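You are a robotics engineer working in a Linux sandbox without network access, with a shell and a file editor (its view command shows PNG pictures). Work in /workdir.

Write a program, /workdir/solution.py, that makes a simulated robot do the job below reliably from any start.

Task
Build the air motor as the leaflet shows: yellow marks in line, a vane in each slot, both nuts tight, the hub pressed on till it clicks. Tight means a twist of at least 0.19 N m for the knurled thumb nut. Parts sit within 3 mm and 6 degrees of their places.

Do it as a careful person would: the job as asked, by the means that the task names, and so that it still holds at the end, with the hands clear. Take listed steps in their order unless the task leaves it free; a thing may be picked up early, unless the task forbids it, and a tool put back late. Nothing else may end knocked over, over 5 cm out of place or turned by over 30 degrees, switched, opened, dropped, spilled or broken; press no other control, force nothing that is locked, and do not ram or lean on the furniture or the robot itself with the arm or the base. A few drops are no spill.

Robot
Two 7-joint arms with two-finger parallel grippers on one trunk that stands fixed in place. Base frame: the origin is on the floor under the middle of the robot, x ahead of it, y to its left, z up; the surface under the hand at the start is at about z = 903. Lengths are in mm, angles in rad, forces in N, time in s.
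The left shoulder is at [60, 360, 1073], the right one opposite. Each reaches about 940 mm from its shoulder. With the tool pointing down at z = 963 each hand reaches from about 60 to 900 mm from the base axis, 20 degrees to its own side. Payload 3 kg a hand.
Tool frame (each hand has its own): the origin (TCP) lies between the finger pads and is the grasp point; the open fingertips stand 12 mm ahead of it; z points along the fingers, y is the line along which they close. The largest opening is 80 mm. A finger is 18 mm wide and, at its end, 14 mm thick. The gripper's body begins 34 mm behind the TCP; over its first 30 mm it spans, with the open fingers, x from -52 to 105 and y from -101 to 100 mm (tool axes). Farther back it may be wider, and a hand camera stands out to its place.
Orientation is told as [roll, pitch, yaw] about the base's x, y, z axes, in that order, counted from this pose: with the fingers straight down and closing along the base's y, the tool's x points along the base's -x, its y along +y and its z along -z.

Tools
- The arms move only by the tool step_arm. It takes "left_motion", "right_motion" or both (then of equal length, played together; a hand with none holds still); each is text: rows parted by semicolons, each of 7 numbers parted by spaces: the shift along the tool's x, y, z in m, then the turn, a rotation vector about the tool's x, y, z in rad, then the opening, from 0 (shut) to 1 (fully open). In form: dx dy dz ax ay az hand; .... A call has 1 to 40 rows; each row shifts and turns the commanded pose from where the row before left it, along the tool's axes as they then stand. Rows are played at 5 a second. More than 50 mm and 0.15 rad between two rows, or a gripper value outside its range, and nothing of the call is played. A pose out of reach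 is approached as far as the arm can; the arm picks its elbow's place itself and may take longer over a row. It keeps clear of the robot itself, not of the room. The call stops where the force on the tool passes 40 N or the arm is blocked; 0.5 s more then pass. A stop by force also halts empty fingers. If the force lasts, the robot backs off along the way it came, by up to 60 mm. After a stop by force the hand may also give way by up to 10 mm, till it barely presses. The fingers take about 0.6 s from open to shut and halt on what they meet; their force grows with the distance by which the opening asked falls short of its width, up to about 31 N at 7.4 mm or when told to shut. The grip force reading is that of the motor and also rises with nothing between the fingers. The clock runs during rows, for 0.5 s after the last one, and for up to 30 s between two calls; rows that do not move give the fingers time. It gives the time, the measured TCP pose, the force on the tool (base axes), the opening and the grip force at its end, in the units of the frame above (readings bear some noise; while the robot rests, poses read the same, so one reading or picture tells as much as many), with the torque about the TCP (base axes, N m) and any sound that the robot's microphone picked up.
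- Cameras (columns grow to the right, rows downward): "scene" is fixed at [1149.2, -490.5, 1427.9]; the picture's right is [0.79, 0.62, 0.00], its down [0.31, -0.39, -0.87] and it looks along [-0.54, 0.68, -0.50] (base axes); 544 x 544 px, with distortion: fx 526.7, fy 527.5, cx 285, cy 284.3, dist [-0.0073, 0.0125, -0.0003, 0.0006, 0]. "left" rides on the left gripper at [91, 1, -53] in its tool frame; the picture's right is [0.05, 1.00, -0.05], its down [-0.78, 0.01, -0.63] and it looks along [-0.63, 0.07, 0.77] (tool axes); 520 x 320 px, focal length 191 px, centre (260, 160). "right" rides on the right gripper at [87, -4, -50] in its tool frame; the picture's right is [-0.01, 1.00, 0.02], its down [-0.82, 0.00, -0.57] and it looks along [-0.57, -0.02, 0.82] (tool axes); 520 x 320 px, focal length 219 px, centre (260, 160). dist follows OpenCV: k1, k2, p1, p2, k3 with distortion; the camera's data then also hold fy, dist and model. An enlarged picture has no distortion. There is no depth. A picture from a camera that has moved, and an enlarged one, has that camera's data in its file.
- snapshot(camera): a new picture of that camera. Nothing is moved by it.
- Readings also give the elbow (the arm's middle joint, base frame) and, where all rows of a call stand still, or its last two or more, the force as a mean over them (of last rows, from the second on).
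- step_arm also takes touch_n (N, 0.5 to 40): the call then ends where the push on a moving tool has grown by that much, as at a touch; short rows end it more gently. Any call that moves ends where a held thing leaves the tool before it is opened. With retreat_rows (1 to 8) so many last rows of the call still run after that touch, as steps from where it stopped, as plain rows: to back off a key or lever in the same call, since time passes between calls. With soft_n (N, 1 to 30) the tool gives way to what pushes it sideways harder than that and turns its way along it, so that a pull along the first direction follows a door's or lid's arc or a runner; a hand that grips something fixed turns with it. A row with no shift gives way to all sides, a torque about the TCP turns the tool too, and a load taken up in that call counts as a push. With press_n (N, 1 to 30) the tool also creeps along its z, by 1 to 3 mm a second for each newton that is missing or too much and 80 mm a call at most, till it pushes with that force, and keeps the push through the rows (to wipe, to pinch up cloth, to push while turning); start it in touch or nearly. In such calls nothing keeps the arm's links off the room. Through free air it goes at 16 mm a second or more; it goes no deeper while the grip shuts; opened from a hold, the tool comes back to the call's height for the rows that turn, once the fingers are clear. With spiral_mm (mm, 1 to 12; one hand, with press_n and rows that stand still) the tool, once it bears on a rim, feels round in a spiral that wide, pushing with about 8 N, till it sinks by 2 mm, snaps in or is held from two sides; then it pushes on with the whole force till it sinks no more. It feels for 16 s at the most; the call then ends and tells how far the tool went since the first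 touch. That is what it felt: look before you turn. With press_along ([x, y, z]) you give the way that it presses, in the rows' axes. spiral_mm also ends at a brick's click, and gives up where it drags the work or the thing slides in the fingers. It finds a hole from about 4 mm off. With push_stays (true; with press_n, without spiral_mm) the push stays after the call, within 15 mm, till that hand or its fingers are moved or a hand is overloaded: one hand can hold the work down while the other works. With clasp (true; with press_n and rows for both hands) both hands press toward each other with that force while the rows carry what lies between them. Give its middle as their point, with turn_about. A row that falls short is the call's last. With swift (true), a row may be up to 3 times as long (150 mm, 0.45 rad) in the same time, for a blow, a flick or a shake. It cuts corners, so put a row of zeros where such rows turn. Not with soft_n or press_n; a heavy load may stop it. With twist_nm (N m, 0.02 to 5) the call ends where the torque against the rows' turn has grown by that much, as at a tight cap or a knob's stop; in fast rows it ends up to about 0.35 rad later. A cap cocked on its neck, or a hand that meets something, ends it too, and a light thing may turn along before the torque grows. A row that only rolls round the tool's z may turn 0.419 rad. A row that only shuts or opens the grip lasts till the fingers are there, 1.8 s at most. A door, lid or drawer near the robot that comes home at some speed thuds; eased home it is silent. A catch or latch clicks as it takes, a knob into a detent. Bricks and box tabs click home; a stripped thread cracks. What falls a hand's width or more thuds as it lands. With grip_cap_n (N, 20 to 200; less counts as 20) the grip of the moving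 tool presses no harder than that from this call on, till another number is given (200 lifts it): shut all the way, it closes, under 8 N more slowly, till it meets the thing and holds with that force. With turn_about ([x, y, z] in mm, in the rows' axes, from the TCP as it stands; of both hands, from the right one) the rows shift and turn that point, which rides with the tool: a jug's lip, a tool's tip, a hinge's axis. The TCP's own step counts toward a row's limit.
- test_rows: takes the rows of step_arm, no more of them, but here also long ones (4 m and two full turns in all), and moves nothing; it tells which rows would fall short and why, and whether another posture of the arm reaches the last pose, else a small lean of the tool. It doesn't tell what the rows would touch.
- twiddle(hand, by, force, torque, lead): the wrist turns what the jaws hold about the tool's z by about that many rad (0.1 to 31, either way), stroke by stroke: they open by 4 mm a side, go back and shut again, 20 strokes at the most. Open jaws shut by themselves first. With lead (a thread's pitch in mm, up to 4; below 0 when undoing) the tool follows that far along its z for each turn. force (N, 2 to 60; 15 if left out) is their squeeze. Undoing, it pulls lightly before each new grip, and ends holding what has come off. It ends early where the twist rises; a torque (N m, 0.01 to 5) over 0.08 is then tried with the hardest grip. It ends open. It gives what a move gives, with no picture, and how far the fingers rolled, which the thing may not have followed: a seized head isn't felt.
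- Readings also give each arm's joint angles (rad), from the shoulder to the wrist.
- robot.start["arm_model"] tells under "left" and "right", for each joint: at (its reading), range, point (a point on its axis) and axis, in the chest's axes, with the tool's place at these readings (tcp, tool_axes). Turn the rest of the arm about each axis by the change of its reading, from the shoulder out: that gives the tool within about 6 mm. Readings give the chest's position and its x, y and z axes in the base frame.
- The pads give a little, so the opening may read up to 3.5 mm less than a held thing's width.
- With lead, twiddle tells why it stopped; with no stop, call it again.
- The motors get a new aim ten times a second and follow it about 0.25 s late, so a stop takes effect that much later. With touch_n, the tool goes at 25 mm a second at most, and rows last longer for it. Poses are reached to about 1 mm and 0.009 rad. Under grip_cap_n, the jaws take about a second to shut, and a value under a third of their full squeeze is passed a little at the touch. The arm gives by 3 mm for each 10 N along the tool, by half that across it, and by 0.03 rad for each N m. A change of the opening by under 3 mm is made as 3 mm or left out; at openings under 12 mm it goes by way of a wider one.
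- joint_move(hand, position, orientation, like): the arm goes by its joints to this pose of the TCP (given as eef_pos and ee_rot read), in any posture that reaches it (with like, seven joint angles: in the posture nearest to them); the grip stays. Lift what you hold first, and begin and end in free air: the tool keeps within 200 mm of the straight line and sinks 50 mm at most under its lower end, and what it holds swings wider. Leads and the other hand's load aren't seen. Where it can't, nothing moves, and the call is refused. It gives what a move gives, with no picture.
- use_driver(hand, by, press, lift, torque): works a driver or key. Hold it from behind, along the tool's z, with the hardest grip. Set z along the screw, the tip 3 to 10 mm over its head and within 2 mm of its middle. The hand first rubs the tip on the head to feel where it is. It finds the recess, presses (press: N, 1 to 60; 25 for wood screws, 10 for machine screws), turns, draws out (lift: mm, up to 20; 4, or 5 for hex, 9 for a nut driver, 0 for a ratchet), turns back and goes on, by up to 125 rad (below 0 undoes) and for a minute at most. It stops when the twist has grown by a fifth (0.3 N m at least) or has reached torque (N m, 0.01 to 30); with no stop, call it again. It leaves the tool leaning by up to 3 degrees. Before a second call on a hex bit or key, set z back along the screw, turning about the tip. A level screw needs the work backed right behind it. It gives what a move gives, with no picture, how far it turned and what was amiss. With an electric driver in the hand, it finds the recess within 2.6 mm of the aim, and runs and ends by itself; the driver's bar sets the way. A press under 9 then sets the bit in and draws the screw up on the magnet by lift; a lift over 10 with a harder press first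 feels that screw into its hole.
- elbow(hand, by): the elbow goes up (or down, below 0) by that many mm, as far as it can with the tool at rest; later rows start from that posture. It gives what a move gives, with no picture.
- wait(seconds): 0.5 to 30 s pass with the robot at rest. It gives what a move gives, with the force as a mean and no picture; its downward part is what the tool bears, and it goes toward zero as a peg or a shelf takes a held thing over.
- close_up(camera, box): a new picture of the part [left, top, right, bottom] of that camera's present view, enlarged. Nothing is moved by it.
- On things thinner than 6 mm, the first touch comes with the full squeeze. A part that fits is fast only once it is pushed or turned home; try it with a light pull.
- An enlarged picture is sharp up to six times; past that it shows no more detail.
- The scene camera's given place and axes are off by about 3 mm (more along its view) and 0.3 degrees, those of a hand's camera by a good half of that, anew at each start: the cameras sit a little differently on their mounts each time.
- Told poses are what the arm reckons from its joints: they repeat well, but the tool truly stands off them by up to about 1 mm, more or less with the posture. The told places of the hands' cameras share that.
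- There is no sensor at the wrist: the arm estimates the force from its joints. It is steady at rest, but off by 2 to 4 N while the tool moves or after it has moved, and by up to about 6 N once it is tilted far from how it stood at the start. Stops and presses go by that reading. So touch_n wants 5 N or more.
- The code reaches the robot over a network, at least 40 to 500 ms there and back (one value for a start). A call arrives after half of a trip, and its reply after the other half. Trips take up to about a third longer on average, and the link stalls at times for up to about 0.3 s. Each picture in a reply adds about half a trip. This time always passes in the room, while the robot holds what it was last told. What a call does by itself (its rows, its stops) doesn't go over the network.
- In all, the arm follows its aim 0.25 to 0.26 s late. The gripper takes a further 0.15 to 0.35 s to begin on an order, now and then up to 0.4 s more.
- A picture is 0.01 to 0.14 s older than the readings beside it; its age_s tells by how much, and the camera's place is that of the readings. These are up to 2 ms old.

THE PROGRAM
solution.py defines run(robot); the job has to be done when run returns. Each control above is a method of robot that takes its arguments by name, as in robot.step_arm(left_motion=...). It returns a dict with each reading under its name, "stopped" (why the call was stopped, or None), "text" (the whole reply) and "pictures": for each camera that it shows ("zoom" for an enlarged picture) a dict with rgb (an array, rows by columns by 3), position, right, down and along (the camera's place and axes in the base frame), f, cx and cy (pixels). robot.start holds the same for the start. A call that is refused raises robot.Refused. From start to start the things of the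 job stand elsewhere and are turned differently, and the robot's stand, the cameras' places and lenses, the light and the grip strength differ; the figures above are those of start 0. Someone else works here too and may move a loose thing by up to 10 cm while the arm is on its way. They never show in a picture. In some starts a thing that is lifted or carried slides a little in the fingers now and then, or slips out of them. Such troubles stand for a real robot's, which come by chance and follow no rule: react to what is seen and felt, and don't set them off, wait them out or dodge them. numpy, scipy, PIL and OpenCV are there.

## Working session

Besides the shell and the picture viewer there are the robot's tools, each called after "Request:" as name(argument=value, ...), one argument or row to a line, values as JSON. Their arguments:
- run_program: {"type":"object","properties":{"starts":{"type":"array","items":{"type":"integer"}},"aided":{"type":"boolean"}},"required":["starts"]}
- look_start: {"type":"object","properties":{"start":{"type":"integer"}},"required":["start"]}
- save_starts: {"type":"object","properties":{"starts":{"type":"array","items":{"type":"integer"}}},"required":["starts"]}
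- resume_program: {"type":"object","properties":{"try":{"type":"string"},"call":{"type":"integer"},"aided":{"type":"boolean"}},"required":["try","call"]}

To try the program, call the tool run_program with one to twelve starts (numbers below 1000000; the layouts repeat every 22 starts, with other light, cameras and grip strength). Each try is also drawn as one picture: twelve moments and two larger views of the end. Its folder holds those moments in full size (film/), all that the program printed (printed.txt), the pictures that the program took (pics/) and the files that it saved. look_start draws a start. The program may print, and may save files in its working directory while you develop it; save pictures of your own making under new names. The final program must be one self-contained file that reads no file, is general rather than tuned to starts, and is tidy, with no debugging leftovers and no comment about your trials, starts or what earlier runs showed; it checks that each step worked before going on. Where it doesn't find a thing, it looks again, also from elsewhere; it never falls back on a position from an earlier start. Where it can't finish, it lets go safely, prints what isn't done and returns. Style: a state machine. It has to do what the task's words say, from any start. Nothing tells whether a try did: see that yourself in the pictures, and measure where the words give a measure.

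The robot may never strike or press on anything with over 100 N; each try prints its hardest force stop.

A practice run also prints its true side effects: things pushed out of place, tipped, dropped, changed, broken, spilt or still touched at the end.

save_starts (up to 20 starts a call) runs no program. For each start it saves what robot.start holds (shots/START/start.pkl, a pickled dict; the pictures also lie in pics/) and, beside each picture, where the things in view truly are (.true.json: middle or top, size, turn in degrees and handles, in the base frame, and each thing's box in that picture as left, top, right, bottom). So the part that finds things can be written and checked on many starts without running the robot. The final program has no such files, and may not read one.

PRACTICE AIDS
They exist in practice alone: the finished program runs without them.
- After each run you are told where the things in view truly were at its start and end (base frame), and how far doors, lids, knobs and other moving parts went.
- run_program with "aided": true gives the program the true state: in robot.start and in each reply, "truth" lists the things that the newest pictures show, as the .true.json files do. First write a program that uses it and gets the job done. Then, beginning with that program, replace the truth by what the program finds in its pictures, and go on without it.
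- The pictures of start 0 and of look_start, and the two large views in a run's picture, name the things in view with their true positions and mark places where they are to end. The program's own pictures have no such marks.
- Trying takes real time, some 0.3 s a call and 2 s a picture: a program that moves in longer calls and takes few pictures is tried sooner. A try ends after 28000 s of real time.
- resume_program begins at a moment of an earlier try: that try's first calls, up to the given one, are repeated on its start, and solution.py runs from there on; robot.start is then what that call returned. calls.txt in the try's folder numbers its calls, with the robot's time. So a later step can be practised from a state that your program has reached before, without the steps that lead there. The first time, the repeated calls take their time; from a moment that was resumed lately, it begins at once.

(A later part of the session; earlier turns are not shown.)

```bash
cd /workdir && cat src/f_plan.py
```

```text
# ---------------------------------------------------------------- planning


@dataclass
class Hold:
    """A way to take a part."""
    side: np.ndarray  # the turn that brings the closing line onto the part's y
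    width: float
    points: list  # where the pads may meet the part, the better places first
    depths: tuple  # how far down the pads that may be, the better ones first
    play: float  # by how much one pad may sit higher on the part, and the other lower
    cost: float = 0.0
    widest_lean: float = np.pi
    skews: tuple = (0, 15, 30, 45)  # by how many degrees the hand may be turned off the hold as it closes


AS_IT_IS, CROSSWISE, BACKWARD = turn(), turn(z=np.pi / 2), turn(z=np.pi)
ENDWISE = turn(x=np.pi / 2), turn(x=-np.pi / 2)
HOLDS = {
    "bearing": [Hold(AS_IT_IS, 27.8, [(0, 0, 5.9)], (9.2, 10.0), 2.0),
                Hold(AS_IT_IS, 27.8, [(2.5, 0, 6.5), (-2.5, 0, 6.5)], (10.0,), 1.0, 0.4)],
    "rotor": [Hold(AS_IT_IS, 12.0, [(0, 0, 63), (0, 0, 69)], (3.0,), 2.0),
              Hold(AS_IT_IS, 39.8, [(0, 0, z) for z in (29, 38, 21, 14)], (4.0, 7.0, 10.0), 4.5, 2.0)],
    "cylinder": [hold for half in (AS_IT_IS, BACKWARD) for hold in (
        Hold(half, 56.0, [(0, 0, 35.7)], (5.0, 8.0), 2.0),
        Hold(half, 56.0, [(0, 0, 31)], (4.0,), 6.0, 0.5),
        Hold(half, 56.0, [(0, 0, 20)], (8.0,), 8.0, 2.0),
        Hold(half @ ENDWISE[0], 39.7, [(0, 10, 20), (0, -10, 20)], (8.0,), 6.0, 2.0),
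        Hold(half @ CROSSWISE, 32.0, [(36.2, 2.3, 32), (-36.2, 2.3, 32)], (2.0,), 4.5, 2.5, np.radians(31), (0,)),
        Hold(half @ CROSSWISE, 33.0, [(35.6, 2.3, 39.7), (-35.6, 2.3, 39.7)], (1.0,), 4.5, 3.0, np.radians(55), (0,)))],
    "vane": [Hold(AS_IT_IS, 3.9, [(3.5, 0, 35), (-3.5, 0, 35)], (7.0, 9.0), 1.0, skews=(0, 15)),
             Hold(CROSSWISE, 12.3, [(0, y, 32) for y in (0, 4, -4)], (7.0, 10.5), 2.0, 2.0, skews=(0,)),
             Hold(AS_IT_IS, 3.9, [(0, 0, 19.3)], (8.0,), 1.0, 3.0),
             Hold(CROSSWISE, 12.3, [(0, y, 19.3) for y in (0, 2, -2)], (10.5,), 2.0, 3.0),
             Hold(ENDWISE[0], 38.6, [(0, y, 19.3) for y in (0, 2, -2)], (8.0, 10.5), 2.0, 3.0, skews=(0, 15, 30))],
    "plate": [Hold(AS_IT_IS, 56.0, [(x, 0, 7.5) for x in (0, 12, -12)], (6.0, 8.5), 4.0)],
    "nut": [Hold(AS_IT_IS, 23.2, [(0, 0, 10.5)], (4.0, 6.5, 8.5), 3.5),
            Hold(AS_IT_IS, 23.2, [(0, 0, 14.5), (4, 0, 11), (-4, 0, 11), (0, 0, 6.5)], (6.5, 9.5), 3.5, 1.0),
            *(Hold(CROSSWISE @ side, 15.7, [(0, 0, 7.8)], (7.0, 10.5), 2.0, 2.0, 0) for side in ENDWISE)],
    "hub": [Hold(AS_IT_IS, 21.9, [(0, 0, z) for z in (15, 20, 8)], (4.0, 6.5, 8.5, 10.0), 4.5),
            *(Hold(CROSSWISE @ side, 29.75, [(0, y, 14.9) for y in (0, 4, -4)], (4.0, 7.0, 10.0), 6.0, 2.0, 0) for side in ENDWISE)],
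}
ROUND = ("bearing", "rotor", "nut", "hub")
LEANS = np.radians(np.arange(-180, 180, 7.5))
ROLLS = np.radians([0, 4, -4, 8, -8, 12, -12, 16, -16, 22, -22])
STEEPEST_LEAN, STEEPEST_ROLL = np.radians(76), np.radians(25)
HOVER, ALOFT = 35.0, 1290.0


@dataclass
class Grip:
    """The tool's pose in the part's frame."""
    pose: np.ndarray
    width: float
    depth: float
    steepest_roll: float
    skew: float
    opening: int
    cost: float

    @property
    def release(self):
        return max(round(self.width) + 7, 13)


@dataclass
class Goals:
    """Poses in which a part may be let go, their costs, and the height from which it is lowered to them."""
    poses: np.ndarray
    costs: np.ndarray
    rise: float
    on_motor: bool = False
    steepest: float = STEEPEST_LEAN


@dataclass
class Reach:
    """One way for an arm to take up a pose."""
    cost: float
    index: int = 0
    pose: np.ndarray = None
    joints: np.ndarray = None


@dataclass
class Plan:
    cost: float
    arm: Arm
    grip: Grip
    pick: Reach
    likeness: np.ndarray  # the turn of the part about its own axis for which grip and goals are given
    goals: Goals
    offers: int = 0


@lru_cache(maxsize=None)
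def grips_of(kind, shape, size):
    grips = []
    for hold in HOLDS[kind]:
        width, leans = hold.width * size, LEANS[np.abs(LEANS) <= hold.widest_lean]
        for (i, point), (k, depth), lean in itertools.product(enumerate(hold.points), enumerate(hold.depths), leans):
            pose = shift(*np.array(point) * size) @ hold.side @ turn(y=lean) @ DOWN @ shift(z=-depth)
            skin = carry(inverse(pose), shape.skin)
            behind = skin[skin[:, 2] < -30]
            if not len(behind) or all(block.distance(behind).min() > 3 for block in PALM.blocks):
                for skew in np.radians(hold.skews):
                    span = min(1.1 * (width + 22 * np.sin(skew)) / np.cos(skew), 2 * shape.reach)
                    if span < WIDEST - 7:
                        grips.append(Grip(pose, width, depth, 2 * hold.play / hold.width, skew, min(round(span) + 11, WIDEST),
                                          hold.cost + 0.15 * ((i + 1) // 2) + 0.2 * k + 12 * skew))
    return grips


def likenesses(kind, pose):
    """The poses that a hand cannot tell from this one."""
    if kind in ROUND and np.sin(tilt_of(pose)) > 0.1:
        pose = pose @ turn(z=yaw_of(pose[2, :3]))
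    return pose @ spins(36 if kind in ROUND else 1 if kind == "cylinder" else 2)


def slant_cost(poses, steepest=STEEPEST_LEAN):
    lean = np.pi - tilt_of(poses)
    fair = (lean < steepest) & (np.abs(poses[..., 2, 1]) < np.sin(STEEPEST_ROLL))
    return np.where(fair, 0.5 * lean + 2 * lean ** 2, np.inf)


class Site:
    """Rates poses of the tool near one place by their clearance and by how easily an arm reaches them."""

    # What it costs when a part of the hand has less than this room to the side and below; whether clutter counts.
    CLEARANCES = [("wrist", 10, 2, np.inf, True), ("palm", 2, 0.5, np.inf, True), ("fingers", 0.9, -1.5, np.inf, False),
                  ("fingers", 4, -25, np.inf, True), ("fingers", 0.9, -SMUDGE, 5.0, True), ("fingers", 2.5, -SMUDGE, 1.5, True),
                  ("wrist", 16, 8, 4.0, True), ("palm", 4, 2, 4.0, True), ("fingers", 0.9, 0, 4.0, False),
                  ("fingers", 2, 0, 0.6, False), ("fingers", 4.5, 0, 0.3, False),
                  ("palm", 8, 5, 0.4, True), ("palm", 16, 10, 0.15, True), ("wrist", 35, 20, 0.3, True)]
    SPANS = {"fingers": 130, "palm": 260, "wrist": 400}
    FOREARM = np.array(list(itertools.product((-45, 0, 45), (0,), np.linspace(0, 0.6, 5))))

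    def __init__(self, bench, centre, without=None):
        self.tests = [(part, Relief(bench, centre, self.SPANS[part], side, without, cluttered), below, cost)
                      for part, side, below, cost, cluttered in self.CLEARANCES]
        self.for_forearm = Relief(bench, centre, 600, 45.0, without)

    def crowding(self, poses, opening, steepest=STEEPEST_LEAN):
        costs = slant_cost(poses, steepest)
        shapes = {"fingers": fingers(opening), "palm": PALM, "wrist": WRIST}
        for part, relief, below, cost in self.tests:
            free = np.isfinite(costs)
            costs[free] += np.where(relief.headroom(poses[free], shapes[part].skin) < below, cost, 0)
        return costs

    def rate(self, arm, poses, costs, rise):
        """The costs with the arm's effort added, to reach each pose and rise mm higher; and its postures up there."""
        wrists = poses[:, :3, 3] - 210 * poses[:, :3, 2]
        costs = np.where(np.linalg.norm(wrists - arm.chain.shoulder, axis=1) < 815, costs, np.inf)
        chosen = np.argsort(costs)[:min(np.isfinite(costs).sum(), 150)]
        efforts, postures = np.full(len(poses), np.inf), np.zeros((len(poses), 7))
        if len(chosen):
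            joints, reached = arm.chain.postures(np.vstack([raised(poses[chosen], rise), poses[chosen]]))
            headroom = self.for_forearm.headroom(arm.chain.forearms(joints), self.FOREARM)
            reached &= headroom > 48
            effort = arm.chain.strain(joints) + 0.02 * np.abs(joints - arm.joints).sum(1) + 0.4 * np.maximum(65 - headroom, 0)
            efforts[chosen], postures[chosen] = np.where(reached, effort, np.inf).reshape(2, -1).max(0), joints[:len(chosen)]
        return costs + efforts, postures

    def best_reach(self, arm, poses, costs, rise):
        costs, postures = self.rate(arm, poses, costs, rise)
        best = costs.argmin()
        return Reach(costs[best], best, poses[best], postures[best])


class Planner:
    """Finds an arm and a grip to take one thing somewhere."""

    def __init__(self, bench, arms, thing):
        self.bench, self.arms, self.thing = bench, arms, thing
        self.grips, self.site = grips_of(thing.kind, thing.shape, bench.size), Site(bench, thing.middle, thing)
        ends = [thing.pose] + [upended(thing)] * (thing.kind in REVERSIBLE and bool(tilt_of(thing.pose) > 1))
        self.likenesses, self.picks = np.vstack([likenesses(thing.kind, pose) for pose in ends]), {}
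        self.approaches = [self.rolled(grip) for grip in self.grips]

    def rolled(self, grip):
        """The tool's poses for a grip, also those in which it is rolled a little off it, and what that costs."""
        rolls, skews = ROLLS[np.abs(ROLLS) <= grip.steepest_roll], {grip.skew, -grip.skew}
        pads = self.likenesses[:, None, None] @ grip.pose @ shift(z=grip.depth)
        poses = np.array([[turn(z=skew)] for skew in skews]) @ pads @ [turn(x=roll) for roll in rolls]
        poses[..., 3] = pads[..., 3]
        return poses.reshape(-1, 4, 4) @ shift(z=-grip.depth), np.tile(5 * np.abs(rolls), len(pads) * len(skews))

    def pick(self, index):
        """Each arm's best reach to take the thing with one of the grips."""
        if index not in self.picks:
            poses, costs = self.approaches[index]
            costs = costs + self.site.crowding(poses, self.grips[index].opening)
            self.picks[index] = [self.site.best_reach(arm, poses, costs, HOVER) for arm in self.arms]
        return self.picks[index]

    def plan(self, goals):
        """The best plan that takes the thing to one of the goals, or None."""
        places = goals.poses @ np.array([grip.pose for grip in self.grips])[:, None]
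        bounds = (slant_cost(places, goals.steepest) + goals.costs).min(1)
        bounds += [grip.cost + (slant_cost(poses) + costs).min() for grip, (poses, costs) in zip(self.grips, self.approaches)]
        site, best, limit = Site(self.bench, goals.poses[0, :3, 3], self.thing), None, np.inf
        for index in np.argsort(bounds):
            if bounds[index] >= limit:
                break
            grip = self.grips[index]
            for arm, pick in zip(self.arms, self.pick(index)):
                if np.isinf(pick.cost):
                    continue
                costs = site.crowding(places[index], grip.release, goals.steepest) + goals.costs
                cost = grip.cost + pick.cost + site.best_reach(arm, places[index], costs, goals.rise).cost
                if cost < (best.cost if best else np.inf):
                    likeness = self.likenesses[pick.index * len(self.likenesses) // len(self.approaches[index][0])]
                    best = Plan(cost, arm, grip, pick, inverse(self.thing.pose) @ likeness, goals)
                    limit = min(cost, bounds[index] + 1)
        return best

    def plan_or_relay(self, goals, reluctance):
        """As plan; but where that is awkward or impossible, a plan that first sets the thing down in a better way."""
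        bench, arms, thing, direct = self.bench, self.arms, self.thing, self.plan(goals)
        if direct and direct.cost < reluctance + 2:
            return direct
        sequel = Planner(bench, arms, Thing(thing.kind, thing.shape, raised(goals.poses[0], 10))).plan(goals)
        for attitude in attitudes_of(thing.kind, tilt_of(thing.pose)):
            relays = [self.plan(places) for places in resting_places(bench, arms, thing, attitude, sequel)]
            if any(relays):
                relay = min(filter(None, relays), key=lambda plan: plan.cost)
                rest = sequel.cost - sequel.pick.cost if sequel else np.inf
                return direct if direct and direct.cost < relay.cost + reluctance + rest else relay
        return direct


def free_spots(bench, arms, thing):
    """Places on the board with room round them and in easy reach, the best first."""
    spots = Area(bench.board, bench.board_half).spots(6)
    taken = np.vstack([bench.clutter, *(other.skin for other in bench.things if other is not thing)])
    room = np.minimum(cKDTree(taken[:, :2]).query(spots[:, :2])[0], -bench.beyond_board(spots))
    stretch = np.min([np.linalg.norm((spots - arm.chain.shoulder)[:, :2], axis=1) for arm in arms], axis=0)
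    merits = np.minimum(room, thing.shape.reach + 20) * np.clip((850 - stretch) / 250, 0, 1)
    return spots[peaks(spots, merits, 45, 4)]


def resting_places(bench, arms, thing, attitude, sequel=None):
    """The goals at which a thing can be set down on the board in a given attitude, and be taken again.

    A lying thing is taken again to right it, an upright one as the sequel plans.
    """
    axes = {"nut": [(0, 1)], "hub": [(0, 1)], "cylinder": [(0, 1), (1, 0)], "plate": [(0, 1)], "bearing": [(0, 1)]}
    tips = [np.zeros(2), *(np.radians(tip) * np.array(axis) for axis in axes.get(thing.kind, ()) for tip in (10, -10, 20, -20))]
    turns = [(spin @ attitude @ half @ turn(*tip), thing.shape.reach / 6 * length(tip))
             for spin in spins(24) for half in spins(1 + (thing.kind in ROUND and attitude[2, 2] < 0.9)) for tip in tips]
    retakes = np.array([turn(z=yaw_of(pose[:3, 2])) @ turn(y=tilt_of(attitude) / 2) @ DOWN for pose, _ in turns])
    for spot in free_spots(bench, arms, thing):
        poses = np.array([resting(thing.shape, pose, spot) for pose, _ in turns])
        costs = np.array([cost for _, cost in turns])
        for margin, cost in (4, np.inf), (14, 1.5):
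            cramped = Relief(bench, spot, 130, margin, thing).headroom(poses, thing.shape.skin) < -1
            costs[cramped | cramped[::len(tips)].repeat(len(tips))] += cost
        if abs(attitude[2, 2]) < 0.8:
            site, tools = Site(bench, spot, thing), shift(*spot + 18 * UP) @ retakes
            costs = np.min([site.rate(arm, tools, costs + site.crowding(tools, 40), HOVER)[0] for arm in arms], axis=0)
        elif sequel:
            site, tools = Site(bench, spot, thing), poses[::len(tips)] @ sequel.grip.pose
            efforts = site.rate(sequel.arm, tools, site.crowding(tools, sequel.grip.opening), HOVER)[0].clip(0, 4)
            costs += efforts.min() if thing.kind in ROUND else efforts.repeat(len(tips))
        yield Goals(poses, costs, 20)


def plan_delivery(bench, arm, thing, held, opening, goals):
    """The best reach that brings a thing, held as it is, to one of the goals or a little above, and its rise."""
    site, ways = Site(bench, goals.poses[0, :3, 3], thing), []
    for extra in (0, 2, 5, 10):
        tools = raised(goals.poses, extra) @ inverse(held)
        costs = site.crowding(tools, opening, goals.steepest + 0.1) + goals.costs + 0.3 * extra
        ways.append((site.best_reach(arm, tools, costs, goals.rise - extra), goals.rise - extra))
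    return min(ways, key=lambda way: way[0].cost)


def sweep(arm, goal, joints):
    """The poses and postures that the arm passes as its joints go evenly to those of a goal."""
    count = int(max(np.abs(joints - arm.joints).max() / 0.12, length((goal - arm.pose)[:3, 3]) / 28)) + 2
    shares = np.linspace(0, 1, count)
    postures = arm.joints + shares[:, None] * (joints - arm.joints)
    path = arm.chain.forward(postures)[0]
    slips = np.array([np.r_[(true - told)[:3, 3], turn_between(told, true)]
                      for told, true in ((path[0], arm.aim), (path[-1], goal))])
    slips = np.c_[1 - shares, shares] @ slips
    return np.array([shift(*slip[:3]) @ turned(pose, slip[3:]) for pose, slip in zip(path, slips)]), postures


def travel(bench, arm, goal, joints, load=None):
    """Take the tool to a pose, along the sweep of the joints but over low things and round tall ones."""
    plain, postures = sweep(arm, goal, joints)
    bulk = np.vstack([fingers(round(arm.width)).skin[::3], fingers(round(arm.opening)).skin[::3], PALM.skin, WRIST.skin])
    if load:
        bulk = np.vstack([bulk, carry(inverse(arm.pose), load.skin)])
    parts, whole = (Relief(bench, bench.base.middle, 900, 20.0, load, cluttered) for cluttered in (False, True))
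    lengthwise = bench.base.pose[:3, 0]
    inward = np.clip((bench.base.middle - plain[:, :3, 3]) @ lengthwise / 150, -1, 1)[:, None] * lengthwise
    routes = []
    for sidesteps in itertools.product((0, 40, 80, 120), repeat=2):
        path = plain.copy()
        path[:, :3, 3] += np.linspace(*sidesteps, len(path))[:, None] * inward
        legs = [[placed(plain[k], point) for point in np.linspace(plain[k, :3, 3], path[k, :3, 3], 4)] for k in (0, -1)]
        room = whole.headroom(path, bulk)
        room[[0, -1]] = np.minimum(room[[0, -1]], [parts.headroom(np.array(leg), bulk).min() for leg in legs])
        heights = path[:, 2, 3] + np.maximum(14 - room, 0)
        heights = np.max([heights, np.r_[heights[1:], 0], np.r_[0, heights[:-1]]], axis=0)
        path[:, 2, 3] = np.minimum(np.maximum.accumulate(heights), np.maximum.accumulate(heights[::-1])[::-1])
        climbs = (path - plain)[:, 2, 3]
        routes.append((climbs.max() + climbs[0] + climbs[-1] + 0.7 * sum(sidesteps), path))
    path = min(routes, key=lambda route: route[0])[1]
    for _ in range(12):
        postures, reached = arm.chain.solve(path, postures, rounds=12)
        if reached.all():
            break
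        path[~reached, :2, 3] += 6 * unit(arm.chain.shoulder[:2] - path[~reached, :2, 3])
    corners = [raised(plain[k], (path[k] - plain[k])[2, 3]) for k in (0, -1)]
    out, back = ([corner] if gap(corner, path[k]) > 30 else [] for corner, k in zip(corners, (0, -1)))
    arm.go(*out, *path, *back, goal)


def plan_look(bench, arms, at_hand, thing, point, distance, earlier):
    """An arm and a reach that have a point of a thing in plain sight, from another side than the earlier views."""
    turns = np.vstack([spins(24) @ DOWN @ turn(y=pitch) for pitch in np.radians([0, 15, -15, 30, -30, 45, -45])])
    sights = np.array([stretch * np.array([aside, -0.25, 1]) for stretch in (1, 1.5, 2.2) for aside in (0, -0.5, 0.5)])
    site, ways = Site(bench, point), []
    for arm in arms:
        poses = np.vstack([shift(*point) @ turns @ shift(*-sight) for sight in carry(arm.mount, distance * sights)])
        eyes = (poses @ arm.mount)[:, :3, 3]
        rays = unit(eyes - point)
        costs = site.crowding(raised(poses, -30), WIDEST) + 2 * (sights[:, 2] - 1).repeat(len(turns))
        costs += 0.3 * (arm is not at_hand) + 3 * np.abs(rays[:, 2] - 0.86)
        for view in earlier:
            costs += 8 * np.maximum(rays @ unit(view.eye - point) - 0.72, 0)
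        for (shape, pose), margin in itertools.product(bench.others(thing), (2, 7)):
            costs += 0.4 * shape.hides(carry(inverse(pose), eyes), carry(inverse(pose), point + 1.5 * margin * UP), margin)
        ways.append((arm, site.best_reach(arm, poses, costs, 0)))
    return min(ways, key=lambda way: way[1].cost)
```

```bash
cd /workdir && cat src/h_states.py
```

```text
# ---------------------------------------------------------------- the job


class State(Enum):
    RISE = auto()
    FIND_BASE = auto()
    SURVEY = auto()
    INSPECT = auto()
    PLAN = auto()
    TURN_ROTOR = auto()
    GRASP = auto()
    CARRY = auto()
    SET_DOWN = auto()
    INSERT = auto()
    PRESS = auto()
    TIGHTEN = auto()
    CHECK = auto()
    RECOVER = auto()
    WITHDRAW = auto()
    END = auto()


# How often a state may be entered for one part before the job is given up.
PATIENCE = {state: 8 for state in State} | {State.INSPECT: 36, State.PLAN: 16, State.GRASP: 12, State.CARRY: 12,
                                            State.PRESS: 7, State.WITHDRAW: 3}


@dataclass
class Step:
    """One part of the leaflet. Heights are nominal ones above the board."""
    name: str
    kind: str
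    seat: float
    entry: float  # the part is brought in above this height
    short: tuple  # how far above its seat it may be let go, the better ones first
    leeway: float  # how much higher still it may stop and yet have entered
    straddle: int  # the opening with which the fingertips press on it
    support: float  # how well pictures have to bear it out in its seat
    finish: State = None


STEPS = [
    Step("lower bearing", "bearing", DECK - POCKET_DEPTH, DECK, (4.8, 6.5, 8), 2.5, 16, 0.55, State.PRESS),
    Step("rotor", "rotor", ROTOR_FOOT, DECK, (0,), 1.5, 0, 0.4),
    Step("cylinder", "cylinder", DECK, SHAFT_TOP, (0, 5, 10), 3.0, 40, 0.45),
    *(Step(f"vane {k}", "vane", DECK, SHAFT_TOP, (10, 13, 18), 5.0, 0, 0.2) for k in (1, 2, 3, 4)),
    Step("end plate", "plate", CYLINDER_TOP, SHAFT_TOP, (0, 4), 3.0, 30, 0.55),
    Step("upper bearing", "bearing", PLATE_TOP - POCKET_DEPTH, SHAFT_TOP, (4.8, 8), 18.0, 17, 0.55, State.PRESS),
    *(Step(f"nut {k}", "nut", PLATE_TOP, SHAFT_TOP, (0,), 10.5, 0, 0.22, State.TIGHTEN) for k in (1, 2)),
    Step("hub", "hub", SHAFT_TOP - HUB_BORE, SHAFT_TOP, (0,), 9.0, 0, 0.3, State.PRESS),
]
CRAMPED = 0.15  # the cost from which a slot is turned to a better place before its vane goes in
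COCKED = 0.15  # the tilt from which a part jams in its seat, and is taken out again
START_FORCE, PRESS_FORCE = 22, 33
NUT_TORQUE, FREE_TORQUE, NUT_TURNS = 0.195, 0.06, 7.5
CREEP, KNURL = 0.2, 0.52  # the angle of a stroke's slow end, and that after which the nut's outline repeats


class Assembly:
    """The state machine: each state is a method that returns the next state."""

    def __init__(self, robot):
        self.robot = robot
        self.arms = [Arm(robot, name) for name in ("left", "right")]
        self.arm, self.out = self.arms[0], list(self.arms)
        self.todo = list(STEPS)
        self.state, self.retry, self.visits = State.RISE, State.RISE, Counter()
        self.bench = self.area = self.thing = self.way = self.held = self.goal = None
        self.finished, self.missed, self.doubt = False, False, 1.0

    def run(self):
        while self.state is not State.END:
            leaving = self.state is State.WITHDRAW
            self.visits[self.state] += 1
            if self.visits[self.state] > PATIENCE[self.state]:
                self.state = State.END if leaving else State.WITHDRAW
                continue
            try:
                self.state = getattr(self, self.state.name.lower())()
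            except (Setback, self.robot.Refused) as setback:
                print(f"Setback in {self.state.name}: {setback}")
                self.state = State.WITHDRAW if leaving else State.RECOVER
        print("Not done: " + ", ".join(step.name for step in self.todo) if self.todo else "The air motor is built.")

    @property
    def step(self):
        return self.todo[0]

    # ------------------------------------------------------------ moves that several states share

    def use(self, arm):
        """Work with this arm from now on, with the other one out of the way."""
        for other in self.out:
            if other is not arm:
                self.park(other)
        self.arm, self.out = arm, [arm]
        return arm

    def park(self, arm):
        pose = shift(400, 450 * arm.side, ALOFT) @ DOWN
        travel(self.bench, arm, pose, arm.chain.postures([pose])[0][0])

    def overlook(self, eye):
        """Bring the camera of the nearer arm as close as can be to a place high above the bench."""
        arm = self.use(self.arms[int(eye[1, 3] < 0)])
        tool = eye @ CROSSWISE @ DOWN @ turn(y=0.2) @ shift(*-arm.mount[:3, 3])
        inward = unit(arm.chain.shoulder - tool[:3, 3]) * [1, 1, 0]
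        poses = [shift(*back * inward) @ tool for back in range(0, 400, 20)]
        joints, reached = arm.chain.postures(poses)
        arm.opening = WIDEST
        travel(self.bench, arm, poses[reached.argmax()], joints[reached.argmax()])
        return arm

    def look(self, point, span, distance=155.0, count=2):
        """Close views of a point from several sides, as far as a camera can be brought there."""
        views, arms = [], self.arms
        for _ in range(count):
            arm, reach = plan_look(self.bench, arms, self.arm, self.thing, point, distance, views)
            if np.isfinite(reach.cost):
                self.use(arm).opening = WIDEST
                travel(self.bench, arm, reach.pose, reach.joints)
                views.append(arm.close_view(point, span))
                arms = [arm]
        return views

    def hover_over(self, pose, depth, opening):
        """Bring a hand, as upright as can be, over a place on the motor; return its pose at the place itself.

        Fingertips that lean meet the place with their lower edge.
        """
        leans = np.radians([0, 2, -2, 4, -4, 8, -8, 12, -12, 16, -16])
        edges = TIP_EDGE * np.clip(leans / leans[3], -1, 1) * (depth == FINGERTIP)
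        tools = np.vstack([pose @ spins(36) @ DOWN @ turn(y=lean) @ shift(edge, 0, -depth) for lean, edge in zip(leans, edges)])
        site = Site(self.bench, pose[:3, 3], self.thing)
        costs = site.crowding(raised(tools, 3), opening) + 3 * np.abs(leans).repeat(36)
        arm, reach = min(((arm, site.best_reach(arm, tools, costs + 0.2 * (arm is not self.arm), HOVER))
                          for arm in self.arms), key=lambda way: way[1].cost)
        if np.isinf(reach.cost):
            raise Setback("no hand can be brought over the part")
        self.use(arm).opening = opening
        travel(self.bench, arm, raised(reach.pose, HOVER), reach.joints)
        return shift(*carry(self.sight_motor(), pose[:3, 3]) - pose[:3, 3]) @ reach.pose

    def stroke(self, tool):
        """How far back and how far on, clockwise, the hand is free to turn about the upright line through its TCP."""
        arm, angles = self.arm, lattice((5.0,), 0.1)
        poses = np.array([turned(tool, -angle * UP) for angle in angles])
        free = arm.chain.solve(poses, arm.joints + angles * np.eye(7)[6])[1]
        free &= np.isfinite(Site(self.bench, tool[:3, 3], self.thing).crowding(raised(poses, 3), 16))
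        barred = angles[~free, 0]
        back = barred[barred < 0].max(initial=-4.5) + 0.1
        return back, min(barred[barred > 0].min(initial=4.5) - 0.1, back + 4.4)

    def let_go(self):
        self.held = None
        self.arm.set_opening(self.way.grip.release)
        self.arm.lift(HOVER + 10)

    def lay_down(self, tool):
        """Lower the held part till it stands, and leave it there."""
        self.arm.feel_down(tool)
        self.thing.pose = self.arm.pose @ self.held
        self.thing.pose = settled(self.bench, self.thing)
        self.let_go()

    def put_back(self):
        self.thing.pose = self.arm.pose @ self.held
        travel(self.bench, self.arm, raised(self.way.pick.pose, 2 * HOVER), self.way.pick.joints, self.thing)
        self.lay_down(self.way.pick.pose)

    def count_as_fitted(self, pose, doubt=1.0):
        """Take the part to be on the seat nearest to a pose, till the check says otherwise."""
        seat = self.nearest_seat(pose)
        self.thing.pose = min(likenesses(self.step.kind, seat), key=lambda likeness: gap(likeness, pose))
        self.bench.leads.remove(self.thing)
        self.bench.built.append(self.thing)
        self.finished, self.doubt, self.retry = not self.step.finish, doubt, State.CHECK

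    def count_as_dropped(self, pose):
        """Have the part looked for under a pose, and first of all in its seat if that is there."""
        if level_gap(self.nearest_seat(pose), pose) < 30:
            self.count_as_fitted(pose)
        else:
            self.thing.merit, back = 0.0, (self.way.pick.pose - pose)[:3, 3] * [1, 1, 0]
            self.search(pose[:3, 3] + min(length(back), 50) * unit(back))

    def search(self, point=None):
        """Have the next survey cover the surroundings of a point, or else the whole bench."""
        bench, self.retry = self.bench, State.SURVEY
        if point is None:
            self.area = Area(bench.board @ shift(0, 24), (340, 205))
        else:
            self.area = Area(placed(bench.board, (*point[:2], bench.board_top)), (165, 145))
        return State.SURVEY

    # ------------------------------------------------------------ measurements that several states share

    def gripping(self):
        grip = self.way.grip
        return 0.5 * grip.width - 0.5 < self.arm.width < grip.opening - 6

    def measure_held(self, *guesses):
        """See how the part sits between the fingers."""
        if not self.gripping():
            raise Setback("the part is not between the fingers")
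        arm, thing, depth = self.arm, self.thing, self.way.grip.depth
        shape, others, guesses = thing.shape, self.bench.others(thing), [*guesses, self.held]
        views = [arm.close_view(carry(arm.pose @ self.held, shape.middle), 2.2 * shape.reach + 15)]
        poses = [arm.pose @ shift(z=depth) @ turn(y=swing) @ shift(z=-depth) @ guess
                 for guess in guesses for swing in np.radians(np.arange(-36, 37, 4))]
        slid = hunt(shape, poses, views, lattice((6, 0, 9), 1.2) @ arm.pose[:3, :3].T, 1.0, others)
        fits = [fit(shape, pose, views, (1.0, 0.4, 0.5, 0.04, 0.05, 0.02), others, axes=arm.pose)
                for pose in (slid, *arm.pose @ guesses)]
        found = max(fits, key=lambda entry: entry.support - 0.15 * (entry is fits[0]))
        in_sight = len(views[0].outline(shape, fits[-1].pose, 1.0, others)[0])
        if found.support < 0.4 * min(in_sight / FEWEST_POINTS, 1):
            raise Setback("the part sits badly between the fingers")
        thing.pose, self.held = found.pose, inverse(arm.pose) @ found.pose

    def sight_motor(self, views=None):
        """Make the motor fit the views, or a picture taken from here; return the small change."""
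        bench = self.bench
        top = [thing for thing in bench.built if thing.kind in ("base", "cylinder", "plate") and thing is not self.thing][-1]
        views = views or [self.arm.close_view(top.middle, 120)]
        found = fit(top.shape, top.pose, views, (0.6, 0.6, 0.2 * len(views) ** 2, 0, 0, 0.004), bench.others(top))
        change = found.pose @ inverse(top.pose) if found.support > 0.5 else np.eye(4)
        for thing in bench.built:
            thing.pose = change @ thing.pose
        return change

    def spin_rotor(self, angle):
        for thing in self.bench.fitted("rotor") + self.bench.fitted("vane"):
            thing.pose = turned(thing.pose, angle * UP, self.bench.base.pose[:3, 3])

    def sight_rotor(self):
        """See how the slots stand now; return the change that makes the rotor fit this picture."""
        bench = self.bench
        rotor = bench.fitted("rotor")[0]
        view = self.arm.close_view(bench.at(z=CYLINDER_TOP + 8)[:3, 3], 70)
        others, before = bench.others(rotor), rotor.pose
        poses = twisted(rotor.shape, before, lattice((0, 0, 0.78), 0.052))
        pose = hunt(rotor.shape, poses, [view], lattice((1.7, 1.7, 0), 0.8), 0.8, others)
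        found = fit(rotor.shape, pose, [view], (0.7, 0.7, 0.2, 0.004, 0.004, 0.05), others)
        self.spin_rotor(turn_between(before, found.pose)[2])
        return found.pose @ inverse(before)

    def seats(self):
        """The free places of the present part, each with a cost. Vanes have most room far from the mark."""
        bench, step = self.bench, self.step
        if step.kind == "vane":
            first = yaw_of(bench.fitted("rotor")[0].pose[:3, 0]) - yaw_of(bench.base.pose[:3, 0])
            seats = [(bench.at(z=step.seat) @ turn(z=angle) @ shift((VANE_RADIUS + np.sin(angle)) * bench.size),
                      1 - np.sin(angle)) for angle in first + np.arange(4) * np.pi / 2]
        else:
            seats = [(bench.at(x, 0, step.seat), 0) for x in ((-STUD_X, STUD_X) if step.kind == "nut" else (0,))]
        return [(seat, cost) for seat, cost in seats
                if all(length((seat - thing.pose)[:3, 3]) > 10 for thing in bench.fitted(step.kind))]

    def nearest_seat(self, pose):
        return min((seat for seat, _ in self.seats()), key=lambda seat: level_gap(seat, pose))

    def goals(self):
        step = self.step
        ways = [(raised(pose, short), cost + 0.1 * (short - step.short[0]))
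                for seat, cost in self.seats() if cost < CRAMPED
                for pose in likenesses(step.kind, seat) for short in step.short]
        poses, costs = map(np.array, zip(*ways))
        rise = (step.entry - step.seat) * self.bench.size - step.short[0] + 10
        return Goals(poses, costs, rise, True, np.radians(17) if step.kind in ("nut", "hub") else STEEPEST_LEAN)

    # ------------------------------------------------------------ the states

    def rise(self):
        """Lift both hands over the bench and see how their cameras sit."""
        for arm in self.arms:
            ahead = 540 - 20 * self.visits[State.RISE]
            arm.go(raised(arm.aim, max(ALOFT - arm.pose[2, 3], 0)), shift(ahead, 190 * arm.side, ALOFT) @ DOWN)
            arm.calibrate()
        return State.FIND_BASE

    def find_base(self):
        """Find the motor's base and the kit's size, from another place at each attempt."""
        self.retry, self.out = State.FIND_BASE, list(self.arms)
        ahead, aside = ((520, 190), (620, 150), (560, 330), (440, 150))[(self.visits[State.FIND_BASE] - 1) % 4]
        for arm in self.arms:
            arm.go(raised(arm.aim, ALOFT - arm.pose[2, 3]), shift(ahead, aside * arm.side, ALOFT) @ DOWN)
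        found = find_base([arm.wide_view() for arm in self.arms])
        if not found or found.support < 0.4:
            raise Setback("the motor's base is not in sight")
        self.bench, self.arm = Bench(found.pose, found.size), self.arms[int(found.pose[1, 3] < 0)]
        views = self.look(self.bench.at(z=40)[:3, 3], 160, 190, 3)
        base = self.bench.base
        poses = twisted(base.shape, base.pose, lattice((0, 0, 0.03), 0.015))
        pose = hunt(base.shape, poses, views, lattice((6, 6, 9), 1.5), 1.5)
        found = fit(base.shape, pose, views, (4, 4, 4, 0, 0, 0.05), widths=(2, 1, 0.5, 0.3, 0.2), size_spread=0.03)
        if found.support < 0.45:
            raise Setback("what seemed to be the motor's base is something else")
        self.bench = Bench(found.pose, found.size * self.bench.size)
        return self.search()

    def survey(self):
        """Look over an area from a row of places, for the parts and for what stands in the way."""
        bench, centre, (wide, deep) = self.bench, self.area.centre, self.area.half
        tiles, cloud, first = [], [], bench.grey is None
        for k, x in enumerate(self.arm.side * spread_over(40 - wide, wide - 40, 125), self.visits[State.SURVEY]):
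            arm = self.overlook(centre @ shift(x, -115 - 50 * (k % 2), 385))
            view = arm.wide_view()
            tiles += [arm.close_view(carry(centre, (x, y, 0)), 175) for y in spread_over(80 - deep, deep - 80, 135)]
            arm.go(shift(-35, -35 * np.sign(x or 1)) @ arm.aim)
            cloud.append(stereo(view, arm.wide_view()))
        if first:
            bench.grey = board_colour(bench, tiles)
        take_stock(bench, self.area, tiles, None if first else self.step.kind)
        map_clutter(bench, self.area, tiles, np.vstack(cloud))
        return State.INSPECT

    def inspect(self):
        """See from close by whether the likeliest find is the part, and how it lies."""
        bench, kind, self.retry = self.bench, self.step.kind, State.INSPECT
        looks = self.visits[State.INSPECT]
        if not bench.likeliest(kind) or looks % 12 == 0:
            return self.search()
        self.thing = thing = min(bench.likeliest(kind), key=lambda lead: (lead.refusals, level_gap(lead.pose, self.area.centre)))
        views = self.look(thing.middle, 2 * thing.shape.reach + 35)
        finds = views and Finder(bench, kind, views, thing.middle, thing).find(
            Area(shift(*thing.middle), (10, 10)), 1, True, [thing.pose])
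        merit = finds[0].merit if finds else 0.0
        if merit > max(SURE - 0.012 * looks, 0.5):
            thing.pose, thing.merit = finds[0].pose, 1.0
            bench.tall = apart_from([thing], bench.tall)
            return State.PLAN
        gone = merit < 0.42 and (thing.merit == 1 or thing.merit > 0.55 and not self.visits[State.SURVEY])
        thing.merit = (0.25 + merit) * min(merit, thing.merit)
        bench.duds.append(Thing(kind, thing.shape, thing.pose))
        return self.search(thing.middle) if gone else State.INSPECT

    def plan(self):
        """Choose arm and grip. If none takes the part straight to its seat, it is first set down in a better way."""
        bench, thing = self.bench, self.thing
        if level_gap(self.nearest_seat(thing.pose), thing.pose) < 2.5 and (tilt_of(thing.pose) < COCKED or thing.refusals > 2):
            self.count_as_fitted(thing.pose)
            return self.step.finish or State.CHECK
        if min(cost for _, cost in self.seats()) > CRAMPED:
            return State.TURN_ROTOR
        self.way = Planner(bench, self.arms, thing).plan_or_relay(self.goals(), 3 + 5 * self.visits[State.SET_DOWN])
        if not self.way:
            thing.refusals += 1
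            raise Setback("no hand can take the part")
        return State.GRASP

    def turn_rotor(self):
        """Turn the rotor by its shaft till an empty slot faces away from the mark."""
        bench, vane = self.bench, self.thing
        self.thing = bench.fitted("rotor")[0]
        slot = min(self.seats(), key=lambda entry: entry[1])[0]
        angle = wrapped(yaw_of(bench.base.pose[:3, 1]) - yaw_of(slot[:3, 0]))
        tool = self.hover_over(bench.at(z=SHAFT_TOP - 10), 0, 22)
        self.arm.feel_down(tool, pace=4)
        self.arm.twiddle(by=-angle, force=10)
        self.spin_rotor(angle)
        self.arm.lift(HOVER + 10)
        self.sight_rotor()
        self.thing = vane
        return State.PLAN

    def grasp(self):
        """Take the part, if it still lies where it was seen."""
        bench, thing, way = self.bench, self.thing, self.way
        arm = self.use(way.arm)
        arm.opening = way.grip.opening
        travel(bench, arm, raised(way.pick.pose, HOVER), way.pick.joints)
        view = arm.close_view(thing.middle, 2 * thing.shape.reach + 15)
        found = fit(thing.shape, thing.pose, [view], (0.5, 0.5, 0.15, 0.005, 0.005, 0.01), bench.others(thing))
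        if found.support < 0.38:
            raise Setback("the part is not where it was")
        tool, thing.pose = found.pose @ inverse(thing.pose) @ way.pick.pose, found.pose
        if arm.feel_down(tool) < max(FINGERTIP - way.grip.depth + 2 * min(thing.refusals - 1, 1), 3):
            arm.set_opening(0)
        if not self.gripping():
            tips = [lattice((7, 7, 0), 1.1) + (0, side * (way.grip.opening / 2 + 7), FINGERTIP) for side in (-1, 1)]
            bench.smudges = np.vstack([bench.smudges, *carry(raised(arm.pose, SMUDGE + 1), tips)])
            thing.refusals += 1
            raise Setback("the fingers met something else or missed the part")
        self.held, bench.smudges = inverse(arm.pose) @ thing.pose, apart_from([thing], bench.smudges)
        arm.lift(HOVER)
        self.measure_held(*steps_between(self.held, inverse(way.likeness @ way.grip.pose), 10, 0.1))
        return State.CARRY

    def carry(self):
        """Bring the part over its place or, if that cannot be done or has failed twice, over a free spot."""
        bench, arm, thing, way = self.bench, self.arm, self.thing, self.way
        way.offers += 1
        attitudes = attitudes_of(thing.kind, tilt_of(way.pick.pose @ self.held))
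        spots = (goals for attitude in attitudes for goals in resting_places(bench, [arm], thing, attitude))
        for goals in itertools.chain([way.goals] * (way.offers < 3), spots):
            reach, rise = plan_delivery(bench, arm, thing, self.held @ way.likeness, way.grip.release, goals)
            if np.isfinite(reach.cost):
                self.goal, thing.pose = reach.pose @ self.held, arm.pose @ self.held
                travel(bench, arm, raised(reach.pose, rise), reach.joints, thing)
                self.measure_held()
                if gap(self.goal @ inverse(self.held), reach.pose) > 8:
                    return State.CARRY
                return State.INSERT if goals.on_motor else State.SET_DOWN
        self.put_back()
        return State.INSPECT

    def set_down(self):
        """Leave the part on a free spot, to take it anew."""
        self.lay_down(raised(self.goal @ inverse(self.held), -0.5))
        return State.INSPECT

    def insert(self):
        """Line the part up by a last picture and lower it, feeling for the way in if it stops short."""
        arm, step, clicks = self.arm, self.step, self.arm.clicks
        goal = (self.sight_rotor() if step.kind == "vane" else self.sight_motor()) @ self.goal
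        tool = goal @ inverse(self.held)
        arm.go(raised(tool, arm.aim[2, 3] - tool[2, 3] - 3), pace=3)
        left = arm.feel_down(tool)
        if left > step.leeway:
            arm.push_down(10, spiral_mm=3)
            left = arm.pose[2, 3] - tool[2, 3]
        if left > step.leeway and arm.feel_down(raised(arm.aim, -left)) > step.leeway:
            raise Setback("the part did not go in")
        self.count_as_fitted(goal, doubt=0.6)
        self.finished |= step.kind == "hub" and arm.clicks > clicks
        if step.finish is not State.PRESS:
            self.let_go()
        return step.finish or State.CHECK

    def press(self):
        """Press the part home: first in the grip, as far as that goes, and then with the fingertips."""
        thing, clicks, in_grip = self.thing, sum(arm.clicks for arm in self.arms), self.held is not None
        if in_grip:
            tool = raised(self.arm.aim, (thing.pose - self.arm.aim @ self.held)[2, 3])
        else:
            tool = self.hover_over(raised(thing.pose, thing.shape.height), FINGERTIP, self.step.straddle)
            self.arm.feel_down(tool, pace=3)
        starting = in_grip and thing.kind == "bearing"
        force = START_FORCE if starting else min(PRESS_FORCE + 2 * self.visits[State.CHECK], 38)
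        self.arm.bear_down(raised(tool, -28), force)
        if thing.kind == "hub":
            self.finished |= sum(arm.clicks for arm in self.arms) > clicks
        else:
            self.finished = self.arm.pose[2, 3] - tool[2, 3] < 3
        if in_grip:
            self.let_go()
        else:
            self.arm.lift(HOVER + 10)
        return State.PRESS if starting else State.CHECK

    def tighten(self):
        """Run the nut down its stud stroke by stroke, till it has twice been felt to withstand the full twist.

        How much twist the fingers keep up depends on where they lie on the knurl, so strokes end at varying angles.
        """
        nut, proofs = self.thing, 0
        loose = round(2 * nut.shape.blocks[0].radius + 5.3)
        tool = self.hover_over(raised(nut.pose, nut.shape.height), 0, loose)
        arm = self.arm
        if arm.feel_down(tool) > 3:
            raise Setback("the fingers did not get round the nut")
        back, on = self.stroke(tool)
        if on - back < KNURL + CREEP:
            raise Setback("the hand has no room to turn the nut")
        angle = borne = phase = 0.0
        for _ in range(int(2 * np.pi * NUT_TURNS / (on - back - KNURL / 2)) + 25):
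            phase = (phase + CREEP * (borne < NUT_TORQUE)) % KNURL
            running_down = borne < FREE_TORQUE
            start, end = back if running_down else on - phase - CREEP, on - phase
            arm.spin(start - angle)
            arm.opening, angle = 0, end
            arm.spin(end - start - CREEP, CREEP)
            if arm.width < loose / 2:
                raise Setback("the nut is not between the fingers")
            borne = arm.twist
            arm.set_opening(loose)
            borne -= arm.twist
            proofs += borne >= NUT_TORQUE and not running_down
            self.finished = proofs == 2
            if self.finished:
                break
        arm.lift(HOVER + 10)
        return State.CHECK

    def check(self):
        """See that the part is in its place and all the way down."""
        bench, thing, step = self.bench, self.thing, self.step
        shape, top, again = thing.shape, thing.shape.height * UP, self.missed
        views = self.look(carry(thing.pose, top), 115, count=2 + again)
        self.sight_motor(views)
        seat, others = thing.pose, bench.others(thing)
        tilt = 0.25 if step is STEPS[0] and not self.finished else 0.02
        poses = twisted(shape, seat, lattice((tilt, tilt, 1.05 * (thing.kind in ("rotor", "hub"))), 0.08))
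        pose = hunt(shape, poses, views, lattice((2, 2, 9), 1) + 9 * UP, 1.0, others)
        found = fit(shape, pose, views, (0.7, 0.7, 1, tilt, tilt, 0.05), others)
        face = carry(found.pose, shape.skin[shape.skin[:, 2] > shape.height - 0.5] * [0.8, 0.8, 1])
        missing = min(painted(bench, views, thing.kind, face) / 0.35, found.support / step.support) < self.doubt
        self.missed = missing and not again
        if self.missed:
            return State.CHECK
        if missing:
            bench.built.remove(thing)
            self.search(thing.middle)
            raise Setback("the part is not in its place")
        if min(tilt, tilt_of(found.pose)) > COCKED and self.visits[State.CHECK] < 4:
            bench.built.remove(thing)
            bench.leads.append(thing)
            thing.pose, self.retry = found.pose, State.PLAN
            return State.PLAN
        proud = (carry(found.pose, top) - carry(seat, top))[2]
        if not self.finished or proud > (1.2 if self.visits[State.CHECK] < 3 else 3.0):
            return step.finish or State.PRESS
        if thing.kind == "rotor":
            thing.pose = turned(thing.pose, turn_between(thing.pose, found.pose) * UP)
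        self.todo.pop(0)
        self.visits.clear()
        return State.INSPECT if self.todo else State.WITHDRAW

    def recover(self):
        """Get the hand clear. A held part is offered once more, or put back; one that slipped out is looked for."""
        arm = self.arm
        if self.held is not None and not self.gripping():
            last_held, self.held = arm.pose @ self.held, None
            if self.retry is not State.CHECK:
                self.count_as_dropped(last_held)
        if arm.opening == 0 and self.way and (self.held is None or self.retry is State.CHECK):
            self.held = None
            arm.set_opening(min(arm.width + 10, WIDEST))
        arm.move(raised(arm.aim, np.clip(ALOFT - arm.pose[2, 3], 0, HOVER)), pace=7)
        if self.held is not None:
            if self.way.offers < 4:
                self.way.goals.rise += 8
                return State.CARRY
            self.put_back()
        return self.retry

    def withdraw(self):
        """Let go of whatever is held and take the hands away."""
        if self.held is not None and self.visits[State.WITHDRAW] == 1:
            self.put_back()
        elif self.held is not None:
            self.lay_down(raised(self.arm.aim, self.bench.table_top - self.arm.aim[2, 3]))
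        for arm in self.out if self.bench else ():
            self.park(arm)
        return State.END


def run(robot):
    Assembly(robot).run()
```

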